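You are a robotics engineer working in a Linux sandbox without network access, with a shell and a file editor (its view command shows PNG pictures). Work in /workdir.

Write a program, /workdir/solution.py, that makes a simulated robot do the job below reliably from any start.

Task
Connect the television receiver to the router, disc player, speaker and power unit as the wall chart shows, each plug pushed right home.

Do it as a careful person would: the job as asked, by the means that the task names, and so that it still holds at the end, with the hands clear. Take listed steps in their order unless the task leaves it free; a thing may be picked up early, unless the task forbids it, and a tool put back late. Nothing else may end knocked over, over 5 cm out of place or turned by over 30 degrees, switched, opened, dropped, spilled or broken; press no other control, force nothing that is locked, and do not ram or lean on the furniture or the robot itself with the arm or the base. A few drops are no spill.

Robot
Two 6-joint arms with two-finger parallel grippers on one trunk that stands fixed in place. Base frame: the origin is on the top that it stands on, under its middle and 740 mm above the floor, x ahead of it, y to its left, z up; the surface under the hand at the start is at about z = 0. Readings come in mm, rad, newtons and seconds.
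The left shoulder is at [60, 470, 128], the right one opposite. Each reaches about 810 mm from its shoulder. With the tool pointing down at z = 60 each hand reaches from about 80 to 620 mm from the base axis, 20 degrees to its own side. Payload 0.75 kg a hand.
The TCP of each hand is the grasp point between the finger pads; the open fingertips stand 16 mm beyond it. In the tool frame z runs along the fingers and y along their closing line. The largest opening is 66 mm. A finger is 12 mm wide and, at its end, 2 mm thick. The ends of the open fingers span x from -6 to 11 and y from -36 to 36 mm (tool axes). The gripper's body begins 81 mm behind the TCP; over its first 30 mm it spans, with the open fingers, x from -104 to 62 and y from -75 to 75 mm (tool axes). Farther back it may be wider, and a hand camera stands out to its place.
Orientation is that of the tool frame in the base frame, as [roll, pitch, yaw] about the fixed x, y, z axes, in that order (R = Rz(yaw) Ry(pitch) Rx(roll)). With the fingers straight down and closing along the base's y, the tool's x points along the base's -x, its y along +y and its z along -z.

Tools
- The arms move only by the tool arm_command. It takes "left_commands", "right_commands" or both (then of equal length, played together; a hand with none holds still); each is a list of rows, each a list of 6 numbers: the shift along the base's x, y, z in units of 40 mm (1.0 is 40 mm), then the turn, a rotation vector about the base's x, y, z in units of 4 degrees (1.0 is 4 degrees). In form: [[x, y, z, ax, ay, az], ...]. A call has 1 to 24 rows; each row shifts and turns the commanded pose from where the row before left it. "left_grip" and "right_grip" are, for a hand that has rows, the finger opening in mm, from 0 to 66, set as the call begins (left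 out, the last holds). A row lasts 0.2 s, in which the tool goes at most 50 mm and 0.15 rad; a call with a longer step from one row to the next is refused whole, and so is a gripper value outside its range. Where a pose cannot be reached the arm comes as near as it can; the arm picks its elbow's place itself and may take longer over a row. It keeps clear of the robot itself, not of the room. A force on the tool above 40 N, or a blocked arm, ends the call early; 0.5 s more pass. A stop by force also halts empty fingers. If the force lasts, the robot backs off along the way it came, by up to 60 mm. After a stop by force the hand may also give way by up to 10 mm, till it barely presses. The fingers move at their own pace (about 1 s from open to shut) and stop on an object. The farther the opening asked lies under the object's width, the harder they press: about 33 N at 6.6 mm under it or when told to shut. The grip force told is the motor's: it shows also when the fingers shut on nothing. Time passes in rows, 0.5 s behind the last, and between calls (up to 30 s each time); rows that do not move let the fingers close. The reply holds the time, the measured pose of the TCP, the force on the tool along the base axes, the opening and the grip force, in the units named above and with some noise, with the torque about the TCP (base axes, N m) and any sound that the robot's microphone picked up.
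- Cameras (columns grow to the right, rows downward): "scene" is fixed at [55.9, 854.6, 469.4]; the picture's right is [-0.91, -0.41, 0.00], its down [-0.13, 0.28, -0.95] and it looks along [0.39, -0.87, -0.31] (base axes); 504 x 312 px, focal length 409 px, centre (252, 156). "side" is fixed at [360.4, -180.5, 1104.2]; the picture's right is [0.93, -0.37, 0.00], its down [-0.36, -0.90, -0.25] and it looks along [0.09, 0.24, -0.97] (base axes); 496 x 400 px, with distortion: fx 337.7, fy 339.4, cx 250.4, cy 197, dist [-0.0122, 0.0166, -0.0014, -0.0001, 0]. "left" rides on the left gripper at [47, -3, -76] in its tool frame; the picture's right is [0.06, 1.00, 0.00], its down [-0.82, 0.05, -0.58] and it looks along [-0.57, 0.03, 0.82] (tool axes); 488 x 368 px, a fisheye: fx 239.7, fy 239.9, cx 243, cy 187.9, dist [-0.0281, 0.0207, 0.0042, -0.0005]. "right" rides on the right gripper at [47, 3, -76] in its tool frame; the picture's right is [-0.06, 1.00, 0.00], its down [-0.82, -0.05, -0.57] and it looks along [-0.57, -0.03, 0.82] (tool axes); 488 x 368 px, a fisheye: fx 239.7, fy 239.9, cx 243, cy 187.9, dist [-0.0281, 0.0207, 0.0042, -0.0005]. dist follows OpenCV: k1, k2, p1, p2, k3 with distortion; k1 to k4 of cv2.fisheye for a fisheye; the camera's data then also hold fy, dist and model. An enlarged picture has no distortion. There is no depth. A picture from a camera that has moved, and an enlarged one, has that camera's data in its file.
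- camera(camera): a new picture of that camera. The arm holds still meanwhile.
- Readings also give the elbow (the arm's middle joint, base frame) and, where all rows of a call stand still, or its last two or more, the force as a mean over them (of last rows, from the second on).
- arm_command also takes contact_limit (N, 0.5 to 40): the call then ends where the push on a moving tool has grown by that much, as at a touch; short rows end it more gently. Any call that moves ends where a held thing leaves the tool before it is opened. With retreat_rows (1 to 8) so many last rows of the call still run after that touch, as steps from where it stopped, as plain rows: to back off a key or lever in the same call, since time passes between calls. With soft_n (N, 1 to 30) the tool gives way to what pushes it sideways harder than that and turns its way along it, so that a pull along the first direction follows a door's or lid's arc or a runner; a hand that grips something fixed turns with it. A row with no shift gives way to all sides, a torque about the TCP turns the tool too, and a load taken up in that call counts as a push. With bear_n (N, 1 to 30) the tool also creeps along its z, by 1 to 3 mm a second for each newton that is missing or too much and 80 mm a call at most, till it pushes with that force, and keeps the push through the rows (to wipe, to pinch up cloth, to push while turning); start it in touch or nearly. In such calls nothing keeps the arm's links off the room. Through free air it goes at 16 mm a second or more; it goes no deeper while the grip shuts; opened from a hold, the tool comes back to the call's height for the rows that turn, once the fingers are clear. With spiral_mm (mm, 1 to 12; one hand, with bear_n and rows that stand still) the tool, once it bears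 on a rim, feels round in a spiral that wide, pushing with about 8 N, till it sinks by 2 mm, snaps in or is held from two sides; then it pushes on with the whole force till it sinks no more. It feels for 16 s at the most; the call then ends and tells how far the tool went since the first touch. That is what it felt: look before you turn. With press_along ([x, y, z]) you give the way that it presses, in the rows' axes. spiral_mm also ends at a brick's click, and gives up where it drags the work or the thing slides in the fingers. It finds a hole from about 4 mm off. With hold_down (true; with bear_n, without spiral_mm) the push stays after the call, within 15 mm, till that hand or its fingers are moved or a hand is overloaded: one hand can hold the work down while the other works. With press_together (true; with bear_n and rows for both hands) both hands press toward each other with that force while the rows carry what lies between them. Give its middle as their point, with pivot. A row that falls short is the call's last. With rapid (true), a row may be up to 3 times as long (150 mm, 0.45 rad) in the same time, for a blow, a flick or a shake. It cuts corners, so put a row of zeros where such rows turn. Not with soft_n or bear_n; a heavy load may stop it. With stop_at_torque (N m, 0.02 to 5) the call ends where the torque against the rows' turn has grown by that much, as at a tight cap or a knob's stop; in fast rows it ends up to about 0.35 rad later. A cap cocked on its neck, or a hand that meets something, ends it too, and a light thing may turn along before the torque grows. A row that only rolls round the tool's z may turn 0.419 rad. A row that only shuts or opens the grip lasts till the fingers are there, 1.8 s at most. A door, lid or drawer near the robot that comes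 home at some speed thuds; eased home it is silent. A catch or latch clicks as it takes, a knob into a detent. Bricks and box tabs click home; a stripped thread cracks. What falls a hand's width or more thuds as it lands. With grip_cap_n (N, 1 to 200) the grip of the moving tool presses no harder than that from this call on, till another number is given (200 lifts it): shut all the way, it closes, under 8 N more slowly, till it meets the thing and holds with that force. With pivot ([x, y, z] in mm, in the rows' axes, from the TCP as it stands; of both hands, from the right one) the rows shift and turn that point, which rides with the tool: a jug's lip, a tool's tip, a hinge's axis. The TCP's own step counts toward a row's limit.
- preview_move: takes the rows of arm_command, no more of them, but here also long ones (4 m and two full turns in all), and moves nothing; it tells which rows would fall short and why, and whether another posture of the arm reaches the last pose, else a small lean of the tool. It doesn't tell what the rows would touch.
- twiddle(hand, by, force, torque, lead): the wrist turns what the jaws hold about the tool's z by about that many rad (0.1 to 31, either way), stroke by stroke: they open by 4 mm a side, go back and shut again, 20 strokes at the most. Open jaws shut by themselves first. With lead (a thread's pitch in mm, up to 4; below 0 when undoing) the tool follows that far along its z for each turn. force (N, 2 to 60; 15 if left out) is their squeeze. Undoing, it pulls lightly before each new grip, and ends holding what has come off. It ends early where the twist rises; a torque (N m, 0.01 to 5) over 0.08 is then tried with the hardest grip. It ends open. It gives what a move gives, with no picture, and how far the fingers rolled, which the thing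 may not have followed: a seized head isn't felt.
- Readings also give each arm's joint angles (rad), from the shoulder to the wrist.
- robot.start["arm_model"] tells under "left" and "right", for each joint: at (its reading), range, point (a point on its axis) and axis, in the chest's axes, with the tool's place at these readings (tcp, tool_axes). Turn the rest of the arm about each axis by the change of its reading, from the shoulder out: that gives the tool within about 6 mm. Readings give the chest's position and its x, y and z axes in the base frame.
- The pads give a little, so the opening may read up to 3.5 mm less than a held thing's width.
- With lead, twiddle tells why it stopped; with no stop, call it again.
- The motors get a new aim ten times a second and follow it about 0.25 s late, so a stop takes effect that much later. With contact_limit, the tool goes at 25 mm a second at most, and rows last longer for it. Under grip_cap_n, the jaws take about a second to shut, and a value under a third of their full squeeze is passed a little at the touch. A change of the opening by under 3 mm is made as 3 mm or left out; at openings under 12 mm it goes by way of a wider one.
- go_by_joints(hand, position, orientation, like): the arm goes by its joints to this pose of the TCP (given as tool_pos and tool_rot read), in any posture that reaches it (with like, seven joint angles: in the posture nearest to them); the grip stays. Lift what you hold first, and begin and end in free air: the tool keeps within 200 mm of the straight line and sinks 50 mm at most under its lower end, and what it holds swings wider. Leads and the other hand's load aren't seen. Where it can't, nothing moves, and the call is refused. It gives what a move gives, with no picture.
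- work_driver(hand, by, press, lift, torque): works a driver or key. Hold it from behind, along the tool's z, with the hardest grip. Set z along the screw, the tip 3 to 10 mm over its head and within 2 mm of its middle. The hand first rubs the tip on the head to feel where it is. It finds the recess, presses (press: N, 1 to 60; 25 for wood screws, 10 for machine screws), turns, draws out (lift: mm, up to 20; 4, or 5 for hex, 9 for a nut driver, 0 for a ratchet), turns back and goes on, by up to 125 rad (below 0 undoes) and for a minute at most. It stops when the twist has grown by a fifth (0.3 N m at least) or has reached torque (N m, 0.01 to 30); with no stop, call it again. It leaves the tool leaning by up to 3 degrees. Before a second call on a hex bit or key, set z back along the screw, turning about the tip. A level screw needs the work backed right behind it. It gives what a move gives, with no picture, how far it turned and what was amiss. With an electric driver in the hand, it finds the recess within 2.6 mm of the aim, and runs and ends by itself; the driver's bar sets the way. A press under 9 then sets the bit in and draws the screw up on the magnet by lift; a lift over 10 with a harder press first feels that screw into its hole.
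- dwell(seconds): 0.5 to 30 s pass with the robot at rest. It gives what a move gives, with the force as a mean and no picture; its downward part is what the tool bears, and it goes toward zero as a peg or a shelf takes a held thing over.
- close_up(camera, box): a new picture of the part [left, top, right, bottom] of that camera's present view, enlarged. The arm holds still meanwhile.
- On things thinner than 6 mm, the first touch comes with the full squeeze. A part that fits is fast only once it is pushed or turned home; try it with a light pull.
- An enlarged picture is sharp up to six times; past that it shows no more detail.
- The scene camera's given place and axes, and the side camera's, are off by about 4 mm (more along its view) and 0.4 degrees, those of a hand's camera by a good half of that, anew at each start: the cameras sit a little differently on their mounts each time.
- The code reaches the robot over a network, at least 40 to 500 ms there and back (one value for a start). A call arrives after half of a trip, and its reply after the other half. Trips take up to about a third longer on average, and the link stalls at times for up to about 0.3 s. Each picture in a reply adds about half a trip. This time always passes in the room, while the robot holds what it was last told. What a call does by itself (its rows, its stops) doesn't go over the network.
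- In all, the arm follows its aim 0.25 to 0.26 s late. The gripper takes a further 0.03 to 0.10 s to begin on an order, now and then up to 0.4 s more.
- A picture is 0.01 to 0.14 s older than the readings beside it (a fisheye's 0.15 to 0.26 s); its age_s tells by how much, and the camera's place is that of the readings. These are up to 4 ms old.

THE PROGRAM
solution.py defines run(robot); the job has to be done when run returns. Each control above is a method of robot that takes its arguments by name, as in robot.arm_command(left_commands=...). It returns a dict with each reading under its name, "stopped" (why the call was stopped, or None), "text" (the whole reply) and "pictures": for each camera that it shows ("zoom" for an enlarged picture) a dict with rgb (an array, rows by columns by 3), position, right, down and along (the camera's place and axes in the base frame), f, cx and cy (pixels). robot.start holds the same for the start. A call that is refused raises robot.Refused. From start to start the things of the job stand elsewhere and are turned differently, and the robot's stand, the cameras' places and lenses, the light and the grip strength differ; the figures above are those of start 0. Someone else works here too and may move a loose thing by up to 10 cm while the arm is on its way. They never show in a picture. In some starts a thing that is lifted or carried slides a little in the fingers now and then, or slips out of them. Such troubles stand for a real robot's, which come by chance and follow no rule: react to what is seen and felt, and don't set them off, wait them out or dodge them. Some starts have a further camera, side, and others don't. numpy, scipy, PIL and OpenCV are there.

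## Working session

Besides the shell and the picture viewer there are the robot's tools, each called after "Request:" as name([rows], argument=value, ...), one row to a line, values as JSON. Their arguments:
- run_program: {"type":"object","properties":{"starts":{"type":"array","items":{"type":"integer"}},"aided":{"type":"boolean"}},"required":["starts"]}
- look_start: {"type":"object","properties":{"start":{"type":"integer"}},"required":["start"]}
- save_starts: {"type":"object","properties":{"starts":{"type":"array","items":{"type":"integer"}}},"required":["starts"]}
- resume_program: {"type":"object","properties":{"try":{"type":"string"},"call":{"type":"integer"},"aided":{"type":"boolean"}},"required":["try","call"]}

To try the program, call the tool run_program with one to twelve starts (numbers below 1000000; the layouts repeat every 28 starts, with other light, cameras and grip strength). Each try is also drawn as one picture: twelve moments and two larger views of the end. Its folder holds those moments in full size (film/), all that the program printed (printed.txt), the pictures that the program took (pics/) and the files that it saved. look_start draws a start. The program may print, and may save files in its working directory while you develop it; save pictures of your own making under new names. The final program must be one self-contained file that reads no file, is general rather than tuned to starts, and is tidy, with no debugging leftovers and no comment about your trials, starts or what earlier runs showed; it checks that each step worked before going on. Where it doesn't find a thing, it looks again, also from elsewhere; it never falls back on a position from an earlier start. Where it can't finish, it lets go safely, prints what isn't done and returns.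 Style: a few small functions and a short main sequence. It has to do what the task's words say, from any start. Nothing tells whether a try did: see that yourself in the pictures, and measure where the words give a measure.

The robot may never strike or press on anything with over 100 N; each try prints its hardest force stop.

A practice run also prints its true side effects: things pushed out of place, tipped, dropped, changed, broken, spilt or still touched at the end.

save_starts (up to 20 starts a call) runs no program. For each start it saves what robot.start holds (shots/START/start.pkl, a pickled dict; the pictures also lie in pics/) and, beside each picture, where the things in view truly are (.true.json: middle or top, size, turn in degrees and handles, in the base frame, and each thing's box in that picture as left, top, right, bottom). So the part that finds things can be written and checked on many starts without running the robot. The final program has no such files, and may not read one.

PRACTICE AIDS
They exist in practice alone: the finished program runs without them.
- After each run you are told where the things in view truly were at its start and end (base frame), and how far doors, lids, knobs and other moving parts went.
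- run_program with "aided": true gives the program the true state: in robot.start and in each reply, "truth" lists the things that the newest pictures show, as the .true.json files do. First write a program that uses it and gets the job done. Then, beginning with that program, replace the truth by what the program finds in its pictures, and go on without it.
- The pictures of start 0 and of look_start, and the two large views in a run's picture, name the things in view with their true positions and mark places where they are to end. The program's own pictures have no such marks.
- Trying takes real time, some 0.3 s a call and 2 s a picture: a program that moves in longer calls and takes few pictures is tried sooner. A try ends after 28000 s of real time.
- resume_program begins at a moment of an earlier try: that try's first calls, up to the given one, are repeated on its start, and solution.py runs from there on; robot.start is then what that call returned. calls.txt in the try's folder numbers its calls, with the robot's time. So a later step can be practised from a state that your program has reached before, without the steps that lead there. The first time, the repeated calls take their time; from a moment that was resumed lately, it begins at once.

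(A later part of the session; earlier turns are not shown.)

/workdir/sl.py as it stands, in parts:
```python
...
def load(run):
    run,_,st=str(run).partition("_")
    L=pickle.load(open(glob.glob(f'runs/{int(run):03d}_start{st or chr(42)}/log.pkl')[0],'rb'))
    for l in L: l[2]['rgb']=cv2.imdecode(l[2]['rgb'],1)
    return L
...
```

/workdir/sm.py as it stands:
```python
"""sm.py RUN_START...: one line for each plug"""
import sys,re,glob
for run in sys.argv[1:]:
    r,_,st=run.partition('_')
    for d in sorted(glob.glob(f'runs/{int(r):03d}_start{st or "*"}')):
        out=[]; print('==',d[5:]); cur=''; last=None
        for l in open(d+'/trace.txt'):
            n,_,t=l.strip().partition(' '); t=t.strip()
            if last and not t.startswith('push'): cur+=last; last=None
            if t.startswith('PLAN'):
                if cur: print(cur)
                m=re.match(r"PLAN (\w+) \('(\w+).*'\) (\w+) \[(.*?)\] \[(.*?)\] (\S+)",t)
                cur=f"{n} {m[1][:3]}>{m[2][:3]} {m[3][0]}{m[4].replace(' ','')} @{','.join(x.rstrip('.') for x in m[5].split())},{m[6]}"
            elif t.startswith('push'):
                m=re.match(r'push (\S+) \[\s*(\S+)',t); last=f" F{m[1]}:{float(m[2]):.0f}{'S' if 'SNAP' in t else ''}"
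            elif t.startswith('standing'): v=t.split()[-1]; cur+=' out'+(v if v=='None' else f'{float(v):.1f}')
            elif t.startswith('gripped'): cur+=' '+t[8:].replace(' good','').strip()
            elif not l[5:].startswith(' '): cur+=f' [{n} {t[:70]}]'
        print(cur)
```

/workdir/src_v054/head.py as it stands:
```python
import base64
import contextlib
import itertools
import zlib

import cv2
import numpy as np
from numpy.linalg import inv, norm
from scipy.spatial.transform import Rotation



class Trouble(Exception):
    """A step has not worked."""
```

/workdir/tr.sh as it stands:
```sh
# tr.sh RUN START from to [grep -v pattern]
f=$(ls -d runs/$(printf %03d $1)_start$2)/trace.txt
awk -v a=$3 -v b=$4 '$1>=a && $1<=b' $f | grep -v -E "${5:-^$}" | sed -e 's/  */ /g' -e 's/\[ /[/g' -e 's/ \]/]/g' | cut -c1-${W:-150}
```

```bash
cd /workdir; cat > t9.py <<'E'
from lib0 import *
import glob,json
print=print0
true={}
for s in range(28):
    ts=[t for g in glob.glob(f'shots/{s}/**/*.true.json',recursive=True) for t in (lambda d:d['things'] if isinstance(d,dict) else d)(json.load(open(g)))]
    true[s]={t['name']:t for t in ts}
worst=[]
for d in sorted(glob.glob('runs/04[57]_*')+glob.glob('runs/05[014]_*')):
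    snaps=pickle.load(open(d+'/snaps.pkl','rb'))[1]; ms=[pickle.loads(v)[0] for v in snaps.values()]
    for k,name in((45,'router'),(48,'power unit')):
        a,b=(np.r_[m[k:k+2]+75*np.array([np.cos(m[k+2]),np.sin(m[k+2])]),np.degrees(m[k+2])] for m in(ms[0],ms[-1]))
        worst.append((norm((b-a)[:2]),abs(b[2]-a[2]),d[5:],name,(b-a).round()))
for w in sorted(worst,key=lambda w:-w[0])[:9]: print(round(w[0]),*w[2:])
print()
for w in sorted(worst,key=lambda w:-w[1])[:5]: print(round(w[1]),*w[2:])
E
python t9.py; grep -h "trouble\|drawn\|! heard: pop" runs/054_*/trace.txt | grep -v dropped | cut -c1-120
```

```text
43 054_start29 power unit [43.  0.  2.]
42 051_start1 power unit [42.  1.  1.]
33 050_start8081 router [32.  5. -2.]
31 045_start17 router [31.  5. -1.]
31 051_start9 power unit [31.  3. -0.]
31 047_start19 power unit [ 28. -13.   4.]
31 047_start17 router [31.  3. -2.]
29 047_start21 router [29.  2.  0.]
28 051_start5 router [26. 11. -2.]

4 051_start5 power unit [ 10. -10.   4.]
4 050_start9095 power unit [17. -3.  4.]
4 054_start55 power unit [24. -8.  4.]
4 047_start19 power unit [ 28. -13.   4.]
3 050_start1012 power unit [22. -4.  3.]
 302 trouble: the left arm can't take up a lead at [388. 220.]
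 349 trouble: the left arm stopped in row 7 (left hand): the held thing left the tool; the commanded pose is now the mea
 119 trouble: the left arm can't reach [356.  15.  93.]
 306 drawn back network [471. 360.] [386. 291.]
 350 drawn back network [483. 362.] [387. 289.]
 415 drawn back video [439.  29.] [353.  55.]
 482 drawn back video [426.  11.] [343.  46.]
 180 drawn back network [405. 383.] [302. 304.]
 288 drawn back power [ 416. -112.] [311. -80.]
 154 drawn back network [454. 122.] [359.  91.]
 268 drawn back network [445. 292.] [365. 252.]
 396 drawn back power [ 457. -113.] [362. -83.]
 715 drawn back audio [ 443. -195.] [ 356. -245.]
 379 drawn back video [423. 224.] [324. 272.]
 421 drawn back video [454. 196.] [368. 246.]
 512 drawn back video [473. 209.] [350. 166.]
 548 drawn back video [435. 201.] [353. 163.]
```

```bash
cd /workdir; grep -l "held thing left" runs/05*/trace.txt runs/04[57]*/trace.txt; grep -l "drawn back network .471" runs/054*/trace.txt; python sm.py 54_3 | sed -n 1,9p | sed -e 's/trouble: //g' | cut -c1-330
```

```text
runs/051_start9/trace.txt
runs/054_start29/trace.txt
runs/045_start52/trace.txt
runs/045_start80/trace.txt
runs/054_start3/trace.txt
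== 054_start3
 [79 DROP [357. 150. 282.]] [79 dropped]
107 net>rec l27 @366,105,85 12.8 COVERED [119 the left arm can't reach [356.  15.  93.]]
133 net>rec l20,180 @326,71,111 12.8 [147 DROP [322.  84.  57.]] [147 dropped]
162 net>rec l20,180 @318,93,114 12.8 [174 relay network reach] [182 by joints]
191 net>rec l40 @376,104,1 12.8 POOR COVERED [204 relay network crowded]
217 net>rec l40 @400,141,40 12.8 F9:7 F15:13S out-0.5
267 net>rou l40 @369,227,36 12.8 [285 DROP [429. 368.  81.]] [285 dropped] [306 drawn back network [471. 360.] [386. 291.]]
311 net>rou l40 @386,319,41 12.8 [329 DROP [436. 370.  60.]] [329 dropped] [350 drawn back network [483. 362.] [387. 289.]]
```

```bash
cd /workdir; for r in "51 9" "54 29"; do set -- $r; n=$(grep "held thing left" runs/0$1_start$2/trace.txt | head -1 | awk '{print $1}'); echo "== $r"; W=150 sh tr.sh $1 $2 $((n-16)) $n "spot|creep|preview|gaps" | tail -7; done
```

```text
== 51 9
 325 PLAN video ('receiver', 'VIDEO IN') left [20, 0] [253. 201.] -4 370
 328 plug share 0.81 [0.3 -0.9 1. 1.7 1.6 0.2] 
 334 down [-0.6 0.5 -0.7 -0.1 0.1 0.1] [1.2, -0.9, 3.3]
 336 gripped 18.9 good 
 337 ! heard: thud
 337 ! stopped in row 10 (left hand): the held thing left the tool; the commanded pose is now the measured one
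 337 trouble: the left arm stopped in row 10 (left hand): the held thing left the tool; the commanded pose is now the measured one
== 54 29
 336 plug share 0.75 [-2.1 0.3 -0.7 0.4 -0.8 5.1] 
 337 PLAN video ('receiver', 'VIDEO IN') left [20, 180] [258. 232.] 175 321
 340 plug share 0.70 [0.5 1.4 0.6 0. -1.4 -0.4] 
 346 down [0.7 0.7 0.7 0.1 -0.2 0.1] [-3.0, 0.9, 8.6]
 348 gripped 18.8 good 
 349 ! stopped in row 7 (left hand): the held thing left the tool; the commanded pose is now the measured one
 349 trouble: the left arm stopped in row 7 (left hand): the held thing left the tool; the commanded pose is now the measured one
```

```bash
cd /workdir && ls && cat build.sh && wc -l src/*.py && cat dbg.py && cat faults.py
```

```text
build.sh
calib_face.py
calib_face2.py
calib_face3.py
calib_finger.py
calib_finger2.py
calib_plug.py
calib_plug2.py
calib_size.py
calib_words.py
cam0.py
cover.py
dbg.py
dn.py
dn2.py
e1.py
e_tmp.py
ed.py
ehead.py
errs.py
ex_head.py
faceavg.pkl
facefits.pkl
facefits2.pkl
faults.py
fing.py
fing2.py
fing3.py
fingers.pkl
geo.py
held1.pkl
ident.py
ident2.py
ident3.pkl
ident3.py
ident3fit.pkl
iksurvey.py
kin0.py
lag.py
lay.py
layplot.py
lib0.py
lib_prev.py
maps.py
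montage.py
mounts.py
pics
plugfits.pkl
q.py
rect0.py
resume.py
runs
shots
showlog.py
sl.py
sm.py
solution.py
src
src_old
src_v034
src_v035
src_v038
src_v045
src_v047
src_v050
src_v054
start0
startmaps.py
survey3.pkl
t1.py
t2.py
t3.py
t4.py
t5.py
t6.py
t7.py
t8.py
t9.py
tcommon.py
tf.py
tr.sh
ts.py
tspot.py
v
words.txt
cat src/head.py src/[a-y]_*.py dbg.py > lib0.py; cp lib0.py solution.py; python -c "import solution"
   66 src/a_geometry.py
  110 src/b_faces.py
  110 src/c_fit.py
  202 src/d_plugs.py
  156 src/e_room.py
  220 src/f_arm.py
  176 src/g_look.py
  140 src/h_plan.py
   16 src/head.py
  262 src/i_hand.py
  117 src/j_job.py
 1575 total


import pickle, time
np.set_printoptions(suppress=True, linewidth=200, precision=2)
STATE = {'truth': None, 'log': [], 'lines': [], 'calls': 0, 'things': {}}
def DEBUG(*a):
    line = ' '.join(map(str, a)); STATE['lines'].append(f"{STATE['calls']:4d} {line}")
    if line.startswith('not done'): print0(line)
print0 = print
def print(*a): DEBUG(*a)
def SHOW(T): return np.round(gap(np.eye(4), T) * [1, 1, 1, 57.3, 57.3, 57.3], 1)
def LOG(tag, name, view, *more):
    lens = dict(view.lens); lens['rgb'] = cv2.imencode('.jpg', lens['rgb'], [1, 96])[1]
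    STATE['log'].append((tag, name, lens, STATE['calls'], *more))
def TRUE(lead, pose):
    ts = [t for t in STATE['truth'] or [] if t['name'] == lead.name + ' plug']
    if not ts: return ''
    c = apply(pose, [lead.tip / 2 - 20, 0, 0])
    t = min(ts, key=lambda t: norm(np.array(t['centre']) - c))
    return f"| true-est {np.round(np.array(t['centre']) - c, 1)} yaw {(t['yaw'] + 90 - heading(pose) + 180) % 360 - 180:.0f} tilt {t['tilt']} vs {np.degrees(np.arccos(pose[2, 0])):.0f} at {t['centre']} {t.get('foot_top_z')}"
class Proxy:
    def __init__(self, robot): self.robot = robot; self.start = robot.start
    def __getattr__(self, name):
        f = getattr(self.robot, name)
        if not callable(f) or isinstance(f, type): return f
        def call(**k):
            r = f(**k); STATE['calls'] += 1; self.last = r['text']
            t = r.get('truth')
            if t is not None: STATE['truth'] = t['things'] if isinstance(t, dict) else t
            for l in r['text'].split('\n') if name != 'preview_move' else ():
                if l.startswith('heard') and 'snap' not in l or 'short' in l or 'stopped' in l: DEBUG('!', l[:200])
            return r
        return call
ARMS = []
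_init = Arm.__init__
def _init2(self, *a): _init(self, *a); ARMS.append(self)
Arm.__init__ = _init2
def SNAP(tag, *args):
    room = ARMS[0].room
    STATE.setdefault('snaps', {})[STATE['calls'], tag] = pickle.dumps((room.mean, room.cov, [(a.aim, a.sag, a.joints, a.opening) for a in ARMS], args))
class Fake:
    def __init__(s, start): s.start = start
def RESUME(robot, run, call, tag):
    start, snaps = pickle.load(open(f'/workdir/runs/{run}/snaps.pkl', 'rb'))
    room = Room(); room.mean, room.cov, states, args = pickle.loads(snaps[call, tag])
    arms = [Arm(Fake(start), side, room) for side in ('left', 'right')]
    for a, s in zip(arms, states): a.aim, a.sag, a.joints, a.opening = s; a.robot = robot; a.reply = robot.start
    STATE['calls'] = call; STATE['start'] = start
    return arms, args
run0 = run
def run(robot):
    t = time.process_time()
    try: run0(Proxy(robot))
    finally:
        print0('troubles', sum('trouble' in l for l in STATE['lines']), 'relays', sum('relay' in l for l in STATE['lines']), 'calls', STATE['calls'], 'cpu', round(time.process_time() - t))
        pickle.dump((STATE.get('start', robot.start), STATE.get('snaps')), open('snaps.pkl', 'wb')); pickle.dump(STATE['log'], open('log.pkl', 'wb')); open('trace.txt', 'w').write('\n'.join(STATE['lines']) + '\n')

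# practice only: let go of what is carried now and then
_play = Arm.play
def _faulty(self, aims, grip=None):
    rng = STATE.setdefault('rng', np.random.default_rng(int(abs(self.robot.start['left_tool_pos'][0]) * 10)))
    if grip is None and self.holding and len(aims) > 6 and self.forward(aims[len(aims) // 2])[0][2, 3] > 70 and rng.random() < 0.13:
        k = int(rng.integers(len(aims) // 3, len(aims) - 1))
        _play(self, aims[:k]); _play(self, [self.aim] * 4, 25); _play(self, [self.aim] * 5, 0)
        DEBUG('DROP', self.pose[:3, 3].round())
        raise Trouble('dropped')
    _play(self, aims, grip)
Arm.play = _faulty
```

```bash
cd /workdir && cat src/head.py src/a_geometry.py src/b_faces.py src/c_fit.py
```

```text
import base64
import contextlib
import itertools
import zlib

import cv2
import numpy as np
from numpy.linalg import inv, norm
from scipy.spatial.transform import Rotation



class Trouble(Exception):
    """A step has not worked."""


# ---------------------------------------------------------------- geometry

def frame(rot=np.eye(3), pos=(0, 0, 0)):
    pose = np.eye(4)
    pose[:3, :3], pose[:3, 3] = rot, pos
    return pose


def shift(x=0.0, y=0.0, z=0.0):
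    return frame(pos=(x, y, z))


def turn(axis, degrees):
    return frame(Rotation.from_euler(axis, degrees, degrees=True).as_matrix())


def twist(step):
    """Pose made of a shift (mm) and a rotation vector (rad)."""
    return frame(cv2.Rodrigues(np.array(step[3:6], float))[0], step[:3])


def apply(pose, points):
    return np.asarray(points, float) @ pose[:3, :3].T + pose[:3, 3]


def gap(start, end):
    """Shift and rotation vector, in the outer axes, that lead from one pose to another."""
    spin = Rotation.from_matrix(end[:3, :3] @ start[:3, :3].T).as_rotvec()
    return np.r_[end[:3, 3] - start[:3, 3], spin]


def heading(pose):
    return np.degrees(np.arctan2(pose[1, 0], pose[0, 0]))


class View:
    """A picture with its camera model; points are given in the camera's frame."""

    def __init__(self, picture):
        self.lens = picture
        self.rgb = cv2.GaussianBlur(picture["rgb"].astype(np.float32), (0, 0), 0.7)
        self.grey = self.rgb.mean(2)
        coarse = self.rgb[::6, ::6].reshape(-1, 3) + 1
        tones = coarse / coarse.mean(1, keepdims=True)
        plain = (np.ptp(tones, axis=1) < 0.45) & (coarse.mean(1) >= np.median(coarse.mean(1)))
        self.white = np.median(tones[plain], 0) if plain.any() else np.ones(3)
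        axes = np.stack([picture["right"], picture["down"], picture["along"]], 1)
        self.pose = frame(Rotation.from_matrix(axes).as_matrix(), picture["position"])

    def project(self, points):
        lens = self.lens
        x, y, z = np.moveaxis(points, -1, 0)
        if lens.get("model") == "fisheye":
            radius = np.hypot(x, y) + 1e-9
            angle = np.arctan2(radius, z)
            scale = angle * np.polyval([*lens["dist"][::-1], 1], angle ** 2) / radius
        else:
            scale = 1 / np.maximum(z, 1.0)
        return np.stack([lens["cx"] - 0.5 + lens["f"] * x * scale,
                         lens["cy"] - 0.5 + lens.get("fy", lens["f"]) * y * scale], -1)

    def sample(self, image, points):
        """The image's values where a 2-d array of points shows; NaN outside the picture."""
        pixels = np.clip(self.project(points), -9, 9999).astype(np.float32)
        return cv2.remap(image, pixels, None, cv2.INTER_LINEAR, borderValue=(np.nan,) * 3)

# ---------------------------------------------------------------- the fronts of the devices

# A front's frame: origin at the middle of its lower edge, x into the device, y left, z up.
# Each device: width, height, grey levels (case, print, rim, vents), sockets (label, kind, y, z).
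DEVICES = {
    "receiver": (280, 90, (0.27, 0.9, 0.88, 0.23), [
        ("NETWORK", "network", 112.5, 44), ("VIDEO OUT", "video", 67.5, 44),
        ("VIDEO IN", "video", 22.5, 44), ("AUDIO OUT", "audio", -22.5, 44),
        ("PHONES", "audio", -67.5, 44), ("POWER", "power", -112.5, 44)]),
    "disc player": (160, 85, (0.65, 0.28, 0.88, 0.25), [
        ("AUDIO OUT", "audio", 40, 44), ("VIDEO OUT", "video", -40, 44)]),
    "speaker": (88, 170, (0.32, 0.95, 0.95, 0.26), [("AUDIO IN", "audio", 0, 44)]),
    "router": (62, 160, (0.9, 0.3, 0.6, 0.27), [
        ("NETWORK", "network", 0, 44), ("LINE IN", "network", 0, 99)]),
    "power unit": (66, 90, (0.4, 0.85, 0.88, 0.25), [("POWER", "power", 0, 44)]),
}
SOCKET_SHAPES = {"network": ((21, 18), (13, 9)), "video": ((23, 14), (15.4, 5.8)),
                 "audio": (7, 2.3), "power": (7, 3.3)}       # rim and hole: size, or radius
WORDS = ("NETWORK", "VIDEO", "AUDIO", "OUT", "IN", "PHONES", "POWER", "LINE")
LETTERING = """
eNrtWD2u4zYQJlfAMkVgpkyxsHKMLQLzKjnCK1UYphbpcyYGKXIN3iAE0qggxMw3pGjZpvTW2W02eSw+WCbnlzNDDoVojD5F
wHwDjiY0QAUCGbHQAsyIGU/QTXVmfmQAaEt7XHc8HoT48BQcAOIAju/X7D9swXFLeJ+mHbJ7BjC8h2k6kXc6uC5/y7k4QnQA
M2M2gH0lgzv7IMp/CrPCVgpRuYCfzJviCndmcLxzJfZDJg9WEyBiy0AmTlh8hOK6wM9CrYH/O8J/vK4fT7AoFlasuEgtmVs7
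qOGmQwN4Qo8AMuYI+3sDTeMMILlqooXSv2/Hi25EZw5CVu0EuFT3JZro/iJB6g/SXn8iY7SIWHuB0UTyI4z+QWxI+9rjFwDy
RCSxuBQeFhbfJm8eYihBc41vyfMGoKYlzfqpECossbS4y34J+UtkJn4RxFnpGwrZRCQpEasW7A+7RcYwwdB9GABnIRkCbUkX
hEGFMc54MobCvYcjdEqwdK7O8DtabSoU+99Jrh6/BrwjxV/KTr48OsaXhFVQXMMENsYk2hHrephKVrLlEXB1Ce3fcA9rry0U
7Cs76pCZmuorFtlxVnDWvhPfzhiQsvCp5pTgyoOMXaK6xHhEmZwQ/0SQ3IBcX4A/eYKX8OJclW3OqFCYMvssiEWy8FaMTxxS
DA7gM3Di3DC4wrAFdQlTUAgs6ecruCzNss47mbeTtfGzM088Zt6ofQ4pjlhdQ0pySNm9kNqsB8VXrdPflTrGEXuXKSZQInGM
s353mTKV1LjLlHW6rDKFbfPmwbaSKdOiy9tYjQ4pw2eKgYcsfJUIJEK0i7Q35Np+VJ7uGcoJVaFzamzAdQkoiFaPdJqZke47
KTNl9jn4TU59DzW21KNdVAgwBTIFBhVwI7BjvbVW6LbguoQpSCtwWfjNFVjawwF0x+IVQJ5vwaieYfU2/lcDSeIQmL4Bu/Fw
EJtk3G5wkknmYf1yw1T1Ep3vkoaPvLgsF3U5Vep/pdXbeGpYuNOW68cVnBhQDAaqsq/AGZ3XuR/Ldcik0pqWHnZ6Ra67l8tA
DaZ4EsyeMW0VxtKHqlUDmNALkCEWh/cZhfss6GyZRFcgUCO5ginDMntGDb2AzIzUQppy/cCxMxdBkm8u5tn94JPH1gafG7f8
IsDJxA0Me7vLGSaW5cY3+O35ZUcNL4aevDHo7hZkA7qNdQeCF3iNtLzV4DsyazzgKUKjPaWYIiA1IrnzEiH3Aj+f4HuG/gYm
Bv2JdkH/6sVF/0lkiuw4KXLREVeP77tr7/rEQOFBnQy34DMEUk8GyoXXQBcQME0gKjLwCw0Dni2Ebt1sjSjBen2tMPlWT2al
v8nKGU84UWgvEYl0Be8CgQzkFBk6VNQr8H95loEpJgT6jJe3NFqXOa8DOC59zk3g8B7yGx2XeplDnH4SsKb5py/Xvhz9HMIm
lCcqS7Mq9ykT1o55lUyiAn9mh3EPxg8SYKrzQ1JlakP+Ty6XclaDv2Ru992irmsfhq2dLhB6+LSXXwjHsikQGLYCzm2rgaS4
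RtMeQIrGDms0Lj1diaNBvHBnOKMyRJq2Ea3MRLpoVDUaP/13Drhw4QeN6R5uOuuPuzB8JrSHKf3qGvg/+dveE6FBh9uizUXd
LU+2qtb8chC4pYSoeHsQ9PWIUGtH3Gm1P3poZVtaAc7KDbgVfCF0BB/XO/MNjX8ACvnj4g==
"""   # the words as printed on the devices: 40 x 10 mm each, one bit for each quarter millimetre


def word_picture(word):
    bits = np.unpackbits(np.frombuffer(zlib.decompress(base64.b64decode(LETTERING)), np.uint8))
    return bits.reshape(len(WORDS), 160, 40)[WORDS.index(word)].T.astype(np.float32)


class Front:
    """What the front of a device looks like: a drawing, and points on the drawing's edges."""
    SCALE = 8       # pixels of the drawing to the millimetre

    def __init__(self, name):
        self.width, self.height, greys, self.sockets = DEVICES[name]
        self.drawing = self._draw(*greys)
        self.points, self.normals, self.contrast = self._edges()

    def _draw(self, case, ink, rim, vent):
        scale = self.SCALE
        image = np.full((self.height * scale, self.width * scale), case, np.float32)

        def paint(y, z, shape, grey):
            ys = self.width / 2 - (np.arange(image.shape[1]) + 0.5) / scale - y
            zs = self.height - (np.arange(image.shape[0]) + 0.5) / scale - z
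            if np.isscalar(shape):
                image[np.hypot(ys[None], zs[:, None]) < shape] = grey
            else:
                image[np.ix_(abs(zs) < shape[1] / 2, abs(ys) < shape[0] / 2)] = grey

        for y in np.arange(self.width / 2 - 10, 10 - self.width / 2, -5):
            paint(y, 15.5, (2, 15), vent)
        for label, kind, y, z in self.sockets:
            paint(y, z, SOCKET_SHAPES[kind][0], rim)
            paint(y, z, SOCKET_SHAPES[kind][1], 0.25)
            words = label.split()
            for word, rise in zip(words, (22,) if len(words) == 1 else (28, 16)):
                letters = cv2.resize(word_picture(word), (40 * scale, 10 * scale))
                top = round((self.height - z - rise - 5) * scale)
                left = round((self.width / 2 - y - 20) * scale)
                image[top:top + 10 * scale, left:left + 40 * scale] += (ink - case) * letters
        return image

    def _edges(self):
        smooth = cv2.GaussianBlur(self.drawing, (0, 0), 1.5)
        down, right = np.gradient(smooth)
        slope = np.hypot(down, right)
        ridge = cv2.Canny((right * 3e4).astype(np.int16), (down * 3e4).astype(np.int16),
                          150, 200, L2gradient=True)
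        rows, cols = np.nonzero(ridge)
        cells = np.stack([rows, cols], 1) // round(1.25 * self.SCALE)
        rows, cols = (a[np.unique(cells, axis=0, return_index=True)[1]] for a in (rows, cols))
        way = np.stack([right[rows, cols], down[rows, cols]], 1) / slope[rows, cols, None]
        spots = np.stack([cols, rows], 1)[:, None] + way[:, None] * np.arange(-3, 4)[:, None]
        profile = cv2.remap(smooth, spots.astype(np.float32), None, cv2.INTER_LINEAR)
        offset, contrast = steepest(profile)
        u, v = (np.stack([cols, rows], 1) + way * offset[:, None] + 0.5).T / self.SCALE
        good = np.isfinite(u)
        points = np.stack([0 * u, self.width / 2 - u, self.height - v], 1)
        normals = np.stack([0 * u, -way[:, 0], -way[:, 1]], 1)
        return points[good], normals[good], 4 * contrast[good]


def steepest(profiles):
    """Where each row rises most, counted from its middle, and by how much; NaN if at an end."""
    rise = np.nan_to_num(profiles[:, 2:] - profiles[:, :-2]) / 2
    peak = rise.argmax(1)
    inner = np.clip(peak, 1, rise.shape[1] - 2)
    a, b, c = (rise[np.arange(len(rise)), inner + k] for k in (-1, 0, 1))
    offset = inner + 0.5 * (a - c) / np.minimum(a - 2 * b + c, -1e-9) - (rise.shape[1] - 1) / 2
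    good = (peak == inner) & np.isfinite(profiles).all(1) & (b > 0)
    return np.where(good, offset, np.nan), b

# ---------------------------------------------------------------- fitting a model to pictures

BLEED = 0.12        # how far (mm) blur may move all of a picture's edges to their dark side


def edge_equations(view, image, pose, points, normals, tangents, reach):
    """Finds the model's edges in the image, which grows brighter along their normals.

    Gives their offsets (mm), how a twist of the model would change these, the offsets'
    precision and the edges' contrast.
    """
    spots = apply(pose, points)
    ways = normals @ pose[:3, :3].T
    pixels_per_mm = norm(view.project(spots + 0.1 * ways) - view.project(spots), axis=1) * 10
    pitch = np.maximum(0.6 / pixels_per_mm, reach / 12)
    line = spots[:, None] + ways[:, None] * (pitch[:, None] * np.arange(-13, 14))[..., None]
    side = (tangents @ pose[:3, :3].T * (1.2 / pixels_per_mm)[:, None])[:, None]
    profiles = sum(view.sample(image, line + k * side) for k in (-1, 0, 1)) / 3
    within = abs(np.arange(-13, 14)) * pitch[:, None] <= reach + 2 * pitch[:, None]
    ends = np.clip(np.arange(27), within.argmax(1)[:, None], 26 - within.argmax(1)[:, None])
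    steps, contrast = steepest(np.take_along_axis(profiles, ends, 1))
    offsets = steps * pitch
    offsets[abs(offsets) > reach] = np.nan
    across = np.cross(points - inv(pose)[:3, 3], tangents)
    across /= np.sum(across * normals, 1, keepdims=True)
    slopes = np.c_[across, np.cross(points, across)]
    return offsets, slopes, np.hypot(0.3 / pixels_per_mm, 0.04), contrast / pitch / pixels_per_mm


def fit(measure, guess, spread, reaches, start=None):
    """Moves a pose till its edges meet those measured, held to the guess by its covariance.

    Gives the pose and the information (inverse covariance) that the edges carry.
    """
    pose = guess if start is None else start
    for reach in reaches:
        offsets, slopes, sigma, trust = measure(pose, reach)
        seen = np.isfinite(offsets) & (trust > 0)
        offsets, slopes, sigma, trust = offsets[seen], slopes[seen], sigma[seen], trust[seen]
        strayed = gap(np.eye(4), inv(guess) @ pose)
        step, bleed, blur = np.zeros(6), 0, reach - reaches[-1]
        for width in np.geomspace(reach, reach / 4, 5):
            miss = (offsets - bleed - slopes @ step) / np.maximum(width, 2 * sigma)
            weights = trust / (sigma ** 2 + blur ** 2) / (1 + miss ** 2) ** 2
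            common = weights / (weights.sum() + BLEED ** -2)
            weighted = slopes.T * weights - np.outer(weights @ slopes, common)
            information = weighted @ slopes
            step = np.linalg.solve(information + inv(spread),
                                   weighted @ offsets - inv(spread) @ strayed)
            bleed = common @ (offsets - slopes @ step)
        pose = pose @ twist(step)
    return pose, information


def flatten(view, image, pose, left, right, top, bottom, scale):
    """The picture as it would look printed on the plane x = 0 of a pose."""
    ys = left - (np.arange(round((left - right) * scale)) + 0.5) / scale
    zs = top - (np.arange(round((top - bottom) * scale)) + 0.5) / scale
    ys, zs = np.meshgrid(ys, zs)
    return view.sample(image, apply(pose, np.stack([0 * ys, ys, zs], -1)))


def edge_field(image, floor):
    """The direction of the image's edges, at full length where they are clear."""
    slope = np.nan_to_num(np.stack(np.gradient(cv2.GaussianBlur(image, (5, 5), 1.0)), -1))
    return (slope / np.hypot(norm(slope, axis=-1, keepdims=True), floor)).astype(np.float32)


def search_front(view, front, guess, spread):
    """Slides the front's drawing over the picture at all likely distances and turns, ever finer.

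    Gives the best agreement (0 to 1) and the front's pose there.
    """
    doubt = 2.5 * np.sqrt(np.diag(spread))
    limits, reach, found = doubt[[0, 3, 5]], doubt[1:3] + 4, [(0, guess)]
    for scale in (0.5, 1, 2):
        model = edge_field(cv2.resize(front.drawing, None, None, *[scale / front.SCALE] * 2,
                                      cv2.INTER_AREA), 0.04)
        grey = cv2.GaussianBlur(view.grey, (0, 0), 0.4 * view.lens["f"] / norm(guess[:3, 3]) / scale)
        side, rise = np.ceil(reach / 2) * 2

        def match(pose):
            flat = flatten(view, grey, pose, front.width / 2 + side, -front.width / 2 - side,
                           front.height + rise, -rise, scale)
            _, best, _, (u, v) = cv2.minMaxLoc(
                cv2.matchTemplate(edge_field(flat, 1.5), model, cv2.TM_CCORR))
            return best / norm(model, axis=-1).sum(), pose @ shift(0, side - u / scale, rise - v / scale)

        steps = np.array([4 * norm(guess[:3, 3]), 5, 12]) / max(front.width, front.height) / scale
        grids = [step * np.arange(-n, n + 1) for step, n in zip(steps, np.round(limits / steps))]
        found = sorted((match(pose @ twist([x, 0, 0, roll, 0, yaw])) for _, pose in found
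                        for x, roll, yaw in itertools.product(*grids)),
                       key=lambda result: -result[0])[:3 if scale < 1 else 1]
        limits, reach = np.minimum(limits, 0.6 * steps), np.minimum(reach, 4 / scale + 4)
    return found[0]


def fit_front(view, front, guess, spread, start):
    """The front's pose in the camera's frame, its information, and how many edges agree."""
    tangents = np.cross([1, 0, 0], front.normals)

    def measure(pose, reach):
        offsets, slopes, sigma, contrast = edge_equations(
            view, view.grey, pose, front.points, front.normals, tangents, reach)
        return offsets, slopes, sigma, 0.1 * np.clip(contrast / 3 - 0.25, 0, 1)

    pose, information = fit(measure, guess, spread, (2, 2, 1.5, 1, 1, 0.7), start)
    offsets, _, sigma, trust = measure(pose, 1.0)
    return pose, information, 10 * trust[abs(offsets) < 2 * sigma].sum()
```

```bash
cd /workdir && cat src/d_plugs.py src/e_room.py
```

```text
# ---------------------------------------------------------------- plugs

WIRING = {      # as the wall chart has it
    "network": [("receiver", "NETWORK"), ("router", "NETWORK")],
    "video": [("receiver", "VIDEO IN"), ("disc player", "VIDEO OUT")],
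    "audio": [("receiver", "AUDIO OUT"), ("speaker", "AUDIO IN")],
    "power": [("power unit", "POWER"), ("receiver", "POWER")],
}
# The leads have to cross in pairs. The upper one of a pair is put back out of the way,
# and laid over the lower one when that is fast, so that no cord is caught under another.
LOWER, UPPER = ("network", "power"), ("video", "audio")

# A plug's frame: origin in the middle of its body's front, x along the metal tip, z up.
# Each lead: colour, body width and height, whether the body is round, length of the tip.
LEADS = {
    "network": ((1.0, 0.83, 0.16), 13.8, 12.8, False, 13),
    "video": ((0.3, 0.52, 1.0), 19.85, 11.85, False, 9),
    "audio": ((0.45, 1.0, 0.5), 12.4, 12.4, True, 14),
    "power": ((1.0, 0.22, 0.2), 13.2, 13.2, True, 10),
}
BODY, SLEEVE = 30, 10       # lengths of a plug's body and of the cone behind it
LOOP = 205                  # length of a lead that is doubled at its middle
GRIP_BACK = 18              # how far behind the body's front the fingers hold it


def table_grid(area, z):
    """Points a millimetre apart over an area (x from and to, y from and to) of the table."""
    xs, ys = np.meshgrid(np.arange(*area[:2]), np.arange(*area[2:]), indexing="ij")
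    return np.stack([xs, ys, 0 * xs + z], -1)


def distance_to(zone):
    return cv2.distanceTransform((~zone).astype(np.uint8), cv2.DIST_L2, 5).clip(0, 999)


class Lead:
    """What the plugs of a lead look like."""

    def __init__(self, name, corner=1.8, sleeve=(3.8, 2.8)):
        self.name, self.sockets = name, WIRING[name]
        colour, self.width, self.height, self.round, self.tip = LEADS[name]
        self.colour = np.array(colour)
        self.parts = [self._body(corner), np.vstack([self._ring(-BODY, sleeve[0]),
                                                     self._ring(-BODY - SLEEVE, sleeve[1])])]

    @staticmethod
    def _ring(x, radius):
        angles = np.linspace(0, 2 * np.pi, 32, endpoint=False)
        return np.stack([x + 0 * angles, radius * np.cos(angles), radius * np.sin(angles)], 1)

    def _body(self, corner):
        arc = np.linspace(0, np.pi / 2, 5)
        if self.round:
            rear = [self._ring(corner * (1 - np.sin(a)) - BODY,
                               self.width / 2 - corner * (1 - np.cos(a))) for a in arc]
            return np.vstack([self._ring(0, self.width / 2), *rear])
        ball = np.array([(np.sin(a), np.cos(a) * np.cos(b), np.cos(a) * np.sin(b))
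                         for a in arc for b in arc])
        octant = np.array([BODY, self.width, self.height]) / 2 + corner * (ball - 1)
        return np.vstack([octant * signs - [BODY / 2, 0, 0]
                          for signs in itertools.product((-1, 1), repeat=3)])

    def tint(self, view):
        """How much of the lead's colour, and none of the table's, each pixel holds."""
        white = view.white
        hue = self.colour * white
        hue = hue - white * (hue @ white) / (white @ white)
        return view.rgb @ (hue / norm(hue)).astype(np.float32)

    def mask(self, view, faint=False):
        """Which pixels have the lead's colour, if wanted even as faintly as a distant cord."""
        rgb = view.rgb / view.white.astype(np.float32)
        chroma = rgb - rgb.mean(2, keepdims=True)
        hue = self.colour - self.colour.mean()
        along = chroma @ hue / norm(hue)
        share = along * self.colour.mean() / norm(hue)
        if faint:
            vivid = (share > 0.055 * np.percentile(view.grey, 80)) & (share > cv2.dilate(share, np.ones((5, 5))) / 2)
        else:
            vivid = share > 0.42 * (rgb.mean(2) + 5)
        return (vivid & (along > (0.87 if faint else 0.92) * norm(chroma, axis=2))).astype(np.float32)

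    def silhouette(self, view, pose):
        """Which pixels a plug at this pose in the camera's frame covers."""
        image = np.zeros_like(view.grey)
        for part in self.parts:
            hull = cv2.convexHull(view.project(apply(pose, part)).astype(np.int32))
            cv2.polylines(cv2.fillConvexPoly(image, hull, 1), [hull], True, 1, 7)
        return image

    def _stencil(self, yaw):
        """Weights for a map of the table: for where a plug shows, against where it doesn't."""
        across, along = np.meshgrid(np.arange(-40, 41), np.arange(-40, 41))
        x, y, _ = apply(turn("z", -yaw), np.stack([along, across, 0 * along], -1)).transpose(2, 0, 1)
        x, y, half = x - BODY / 2, abs(y), self.width / 2
        body = (abs(x + BODY / 2) < BODY / 2 - 1) & (y < half - 1)
        cable = (abs(x + BODY + 11) < 10) & (y < 2)
        flanks = (abs(x + BODY / 2) < BODY / 2 + 12) & (abs(y - half - 7) < 2)
        ahead = (abs(x - 9) < 4) & (y < half)
        neck = (abs(x + BODY + 14) < 7) & (abs(y - 8) < 2)
        return sum(weight * zone / zone.sum() for zone, weight in (
            (body, 0.8), (cable, 0.2), (flanks, -0.8), (ahead, -0.4), (neck, -0.4))).astype(np.float32)

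    def spot(self, view, camera, area):
        """Rough poses of things like this lead's plugs in an area (x, y from and to) of the table."""
        table = table_grid(area, self.height / 2)
        flat = np.nan_to_num(view.sample(self.mask(view), apply(inv(camera), table)))
        yaws = np.arange(-180, 180, 10)
        scores = np.array([cv2.filter2D(flat, -1, self._stencil(yaw)) for yaw in yaws])
        best, poses = scores.max(0), []
        while best.max() > 0.5 and len(poses) < 4:
            cell = np.unravel_index(best.argmax(), best.shape)
            yaw = yaws[scores[:, cell[0], cell[1]].argmax()]
            poses.append(shift(*table[cell]) @ turn("z", yaw) @ shift(BODY / 2))
            DEBUG("   spot", self.name, round(float(best.max()), 2), table[cell][:2], yaw)
            for behind in (-BODY / 2, -BODY - SLEEVE):
                best[norm(table - apply(poses[-1], [behind, 0, 0]), axis=2) < 22] = 0
        return poses

    def bend(self, view, camera, area):
        """A free place on the cord's bend, with x toward the plugs; and the lead's greatest x."""
        table = table_grid(area, 2.5)
        own, plugs, others = (view.sample(mask, apply(inv(camera), table)) > 0.4 for mask in (
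            self.mask(view, True), self.mask(view), self.others(view)))
        own &= (table[..., 0] > 50) | (abs(table[..., 1]) > 140)        # the robot's trunk is bluish
        plugs = distance_to(~plugs) > 3.5
        _, labels, boxes, _ = cv2.connectedComponentsWithStats(own.astype(np.uint8))
        own &= (norm(boxes[labels, 2:4], axis=2) > 60) | np.isin(labels, labels[plugs])
        if not own.any():
            raise Trouble(f"the {self.name} lead isn't seen")
        splayed = plugs.any() and norm(np.ptp(table[plugs], axis=0)) > 220
        from_plugs, from_others = distance_to(plugs), distance_to(others)
        merit = ((2.5 if splayed else 0.7) * from_plugs - table[..., 0]
                 - 8 * np.clip(20 - from_others, 0, None) - 8 * np.clip(80 - from_plugs, 0, None))
        points = table[own]
        near = points[norm(points - points[merit[own].argmax()], axis=1) < 16]
        across = np.linalg.svd((near - near.mean(0))[:, :2])[2][1]
        across *= np.sign(across @ (points.mean(0) - near.mean(0))[:2])
        return twist([*near.mean(0)[:2], 0, 0, 0, np.arctan2(across[1], across[0])]), points[:, 0].max()

    def follow(self, view, to_camera, plug):
        """Places on the cord behind a plug that are free of other leads, with x along the cord."""
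        masks, lane, places = (self.mask(view, True), self.others(view)), table_grid((-4, 5, -9, 10), 0), []
        place = shift(*plug[:2, 3], 2.5) @ turn("z", heading(plug)) @ shift(-BODY - SLEEVE)
        for count in range(15):
            place = place @ shift(-10)
            own, others = (np.nan_to_num(view.sample(mask, apply(to_camera @ place, size * lane)))
                           for mask, size in zip(masks, (1, 2)))
            if own.sum() > 8:
                aside = np.average(lane[..., 1], weights=own)
                place = place @ shift(0, aside) @ turn("z", -4 * aside)
                places += [place] if count > 3 and others.sum() < 2 else []
        return places

    def others(self, view):
        """Which pixels of a view from afar show the other leads."""
        return np.max([Lead(name).mask(view, True) for name in LEADS if name != self.name], 0)

    def outline(self, pose):
        """Points on the outline that the camera sees, with inward normals and tangents."""
        eye = inv(pose)[:3, 3]
        found = []
        for part in self.parts:
            seen = apply(pose, part)
            flat = seen[:, :2] / seen[:, 2:]
            hull = cv2.convexHull(flat.astype(np.float32), returnPoints=False).ravel()
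            hull = np.r_[hull, hull[0]]
            along = np.r_[0, np.cumsum(norm(np.diff(flat[hull], axis=0), axis=1))]
            marks = np.arange(0, along[-1], 0.6 / pose[2, 3])
            side = np.searchsorted(along, marks, "right") - 1
            points = np.stack([np.interp(marks, along, part[hull, k]) for k in range(3)], 1)
            normals = np.cross(part[hull[side + 1]] - eye, part[hull[side]] - eye)
            normals *= np.sign(np.sum(normals * (part.mean(0) - points), 1))[:, None]
            tangents = np.cross(normals, points - eye)
            found.append((points, normals / norm(normals, axis=1)[:, None],
                          tangents / norm(tangents, axis=1)[:, None]))
        return [np.concatenate(column) for column in zip(*found)]

    def fit(self, view, guess, spread, reaches=(4, 3, 2, 1.5, 1, 0.7, 0.5)):
        """The plug's pose in the camera's frame, and the share of its outline that agrees."""
        tint = self.tint(view)
        level = max(np.percentile(tint, 99), 8)
        unshaded = np.clip(tint, 0.15 * level, 0.45 * level)

        def measure(pose, reach):
            points, normals, tangents = self.outline(pose)
            offsets, slopes, sigma, _ = edge_equations(
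                view, unshaded if reach > 1 else tint, pose, points, normals, tangents, reach)
            steps = np.nan_to_num(offsets)[:, None] + 8 * sigma[:, None] * [-1, 1]
            outside, inside = np.nan_to_num(view.sample(
                tint, apply(pose, points[:, None] + normals[:, None] * steps[..., None]))).T
            clean = np.clip(2.5 * (inside - outside) / (abs(inside) + 3) - 1, 0, 1)
            return offsets, slopes, sigma, 0.2 * clean * (inside > 4)

        pose, information = fit(measure, guess, spread, reaches)
        offsets, _, sigma, trust = measure(pose, 0.8)
        return pose, np.mean((abs(offsets) < 0.2 + 2 * sigma) & (trust > 0.05))


def clutter(view):
    """Which pixels show a part of any lead."""
    return np.max([Lead(name).mask(view) for name in LEADS], 0)

# ---------------------------------------------------------------- where things stand

ROW = {"receiver": 0, "disc player": 233, "speaker": -197, "router": 360, "power unit": -290}
ARM_DOUBT = np.r_[np.radians([1.5, 1, 1, 3, 3, 3]), [0.001] * 6, 1.8, 1.8, 3.5, [0.005] * 3]
FIT_FLOOR = np.diag([0.3, 0.15, 0.15, 0.0015, 0.002, 0.002]) ** 2
FINGER_EDGES = np.array([       # of an open finger as its camera sees it, in the tool's frame
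    [(-1.3, 33, 13.35), (-11.9, 33, -48.6)], [(1.4, 33, 15.3), (5.9, 33, 15.25)],
    [(8.7, 35.5, 14.45), (15.55, 42, -12.25)]])


def finger_outline():
    """Points on both fingers' edges, with outward normals and tangents."""
    found = []
    for start, end in np.vstack([FINGER_EDGES, FINGER_EDGES * [1, -1, 1]]):
        points = np.linspace(start, end, int(norm(end - start)))
        tangent, normal = (way / norm(way) for way in (end - start, np.cross(end - start, [0, 1, 0])))
        found.append(np.broadcast_arrays(points, normal * np.sign(normal @ (start - [2.5, 0, 0])), tangent))
    return [np.concatenate(column) for column in zip(*found)]


class Room:
    """One Gaussian estimate of the devices' places and of the errors in the arms' readings.

    For each arm: its joints' offsets, their play, and the error of its camera's mount.
    For each device: x, y and yaw of its front.
    """

    def __init__(self):
        self.fronts = {name: Front(name) for name in ROW}
        self.overview = None    # the newest view of the table, and the way into its frame
        self.slot = {"left": np.arange(18), "right": np.arange(18, 36)}
        self.slot.update({name: 36 + 3 * k + np.arange(3) for k, name in enumerate(ROW)})
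        self.mean = np.r_[np.zeros(36), np.ravel([(480, y - 40, 0) for y in ROW.values()])]
        self.cov = np.diag(np.r_[ARM_DOUBT, ARM_DOUBT, [15, 15, 0.06] * len(ROW)] ** 2)
        self.cov[36:, 36:] += np.kron(np.ones((len(ROW),) * 2), np.diag([30, 60, 0]) ** 2)

    def offsets(self, side, state=None):
        errors = (self.mean if state is None else state)[self.slot[side]]
        return errors[:6] + errors[6:12]

    def front(self, name, state=None):
        x, y, yaw = (self.mean if state is None else state)[self.slot[name]]
        return twist([x, y, 0, 0, 0, yaw])

    def socket(self, name, label):
        """The pose of a socket's mouth, with x into it."""
        y, z = next((y, z) for text, _, y, z in DEVICES[name][3] if text == label)
        return self.front(name) @ shift(0, y, z)

    def between(self, lead):
        """The point midway between a lead's sockets."""
        return np.mean([self.socket(*socket)[:3, 3] for socket in lead.sockets], 0)

    def clear(self, points, margin):
        """Whether all these points keep off the devices."""
        for name, front in self.fronts.items():
            x, y, z = apply(inv(self.front(name)), points).T
            if (np.max([-x, abs(y) - front.width / 2, z - front.height], 0) < margin).any():
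                return False
        return True

    def camera(self, arm, view, state=None):
        """The true pose of the camera that has just taken this view."""
        mount = twist((self.mean if state is None else state)[self.slot[arm.side][12:]])
        tool = arm.forward(arm.joints + self.offsets(arm.side, state))[0]
        return tool @ inv(arm.forward(arm.joints)[0]) @ view.pose @ mount

    def see_fingers(self, arm, view):
        """Finds the error of a camera's mount from where it shows the open fingers; tells whether it could."""
        slot, image = self.slot[arm.side][12:], 40 * np.log(view.grey + 10)
        points, normals, tangents = finger_outline()
        to_camera, spread = inv(arm.mount), np.diag(ARM_DOUBT[12:]) ** 2
        edges = apply(to_camera, points), normals @ to_camera[:3, :3].T, tangents @ to_camera[:3, :3].T

        def measure(pose, reach):
            offsets, slopes, sigma, contrast = edge_equations(view, image, pose, *edges, reach)
            return offsets, slopes, sigma, 0.2 * np.clip(contrast / 2 - 0.25, 0, 1)

        def agreement(result):
            offsets, _, _, trust = measure(result[0], 1.5)
            return 5 * np.mean(trust * (abs(offsets) < 0.4))

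        pose, information = best = max((fit(measure, np.eye(4), spread, (4, 3, 2, 1.5, 1, 1), shift(*start))
                                        for start in itertools.product((0, -3, 3), (0, -3, 3), (0, -5, 5))), key=agreement)
        DEBUG("  fingers", SHOW(inv(pose)), round(agreement(best), 2))
        if agreement(best) > 0.7:
            self.mean[slot] = gap(np.eye(4), inv(pose))
            self.cov[np.ix_(slot, slot)] = inv(inv(spread) + information) + spread / 60
        return agreement(best) > 0.7

    def loosen(self, name, doubts):
        self.cov[self.slot[name], self.slot[name]] += np.square(doubts)

    def slide(self, name, back, aside):
        """Notes that a device has slid under a push."""
        self.mean[self.slot[name][:2]] += self.front(name)[:2, :2] @ [back, aside]
        self.loosen(name, [3, 1.5 + abs(aside) / 3, 0.06])

    def forget_play(self, side, travelled):
        play, kept = self.slot[side][6:12], np.exp(-travelled / 150)
        self.mean[play] *= kept
        self.cov[play] *= kept
        self.cov[:, play] *= kept
        self.cov[play, play] += (1 - kept ** 2) * ARM_DOUBT[6:12] ** 2

    def _sight(self, arm, view, name, state):
        """The front's pose in the camera's frame, and how it twists with the state."""
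        def seen(x):
            return inv(self.camera(arm, view, x)) @ self.front(name, x)

        pose, slopes = seen(state), np.zeros((6, len(state)))
        for k in np.r_[self.slot[arm.side], self.slot[name]]:
            nudged = state + 1e-4 * (np.arange(len(state)) == k)
            slopes[:, k] = gap(np.eye(4), inv(pose) @ seen(nudged)) / 1e-4
        return pose, slopes

    def _update(self, arm, view, name, measured, information):
        """Takes a front's measured pose in, unless it is at odds with the estimate."""
        noise = inv(information + 1e-6 * np.eye(6)) + FIT_FLOOR
        state = self.mean
        for _ in range(3):
            pose, slopes = self._sight(arm, view, name, state)
            miss = gap(np.eye(4), inv(pose) @ measured) + slopes @ (state - self.mean)
            weight = inv(slopes @ self.cov @ slopes.T + noise)
            state = self.mean + self.cov @ slopes.T @ weight @ miss
        if miss @ weight @ miss > 35:
            DEBUG(f"SURPRISE {name} {miss @ weight @ miss:.0f}")
            return False
        self.cov = self.cov - self.cov @ slopes.T @ weight @ slopes @ self.cov
        self.mean, self.cov = state, (self.cov + self.cov.T) / 2
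        return True

    def observe(self, arm, view, name, slack=None):
        """Refines the estimate by what the view shows of a front; tells whether it was seen.

        With a slack (mm) the front is searched for, also that far from where it should be.
        """
        front = self.fronts[name]
        guess, slopes = self._sight(arm, view, name, self.mean)
        spread, score, start = slopes @ self.cov @ slopes.T + FIT_FLOOR, 1, guess
        if slack is not None:
            doubts = np.array([0.4, 0.4, 0, 0, 0, 0.002]) * slack
            spread = spread + np.diag(doubts ** 2)
            score, start = search_front(view, front, guess, spread)
            score /= max(np.isfinite(view.sample(view.grey, apply(start, front.points)[None])).mean(), 0.3)
        pose, information, support = fit_front(view, front, guess, 4 * spread, start)
        DEBUG(f"   obs {arm.side} {name} score {score:.2f} support {support:.0f}", SHOW(inv(guess) @ pose)); LOG("front", name, view, pose, guess, spread)
        if score < 0.33 or support < 80:
            return False
        if self._update(arm, view, name, pose, information):
            return True
        if slack:
            self.loosen(name, doubts[[0, 1, 5]])
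            return self._update(arm, view, name, pose, information)
        return False
```

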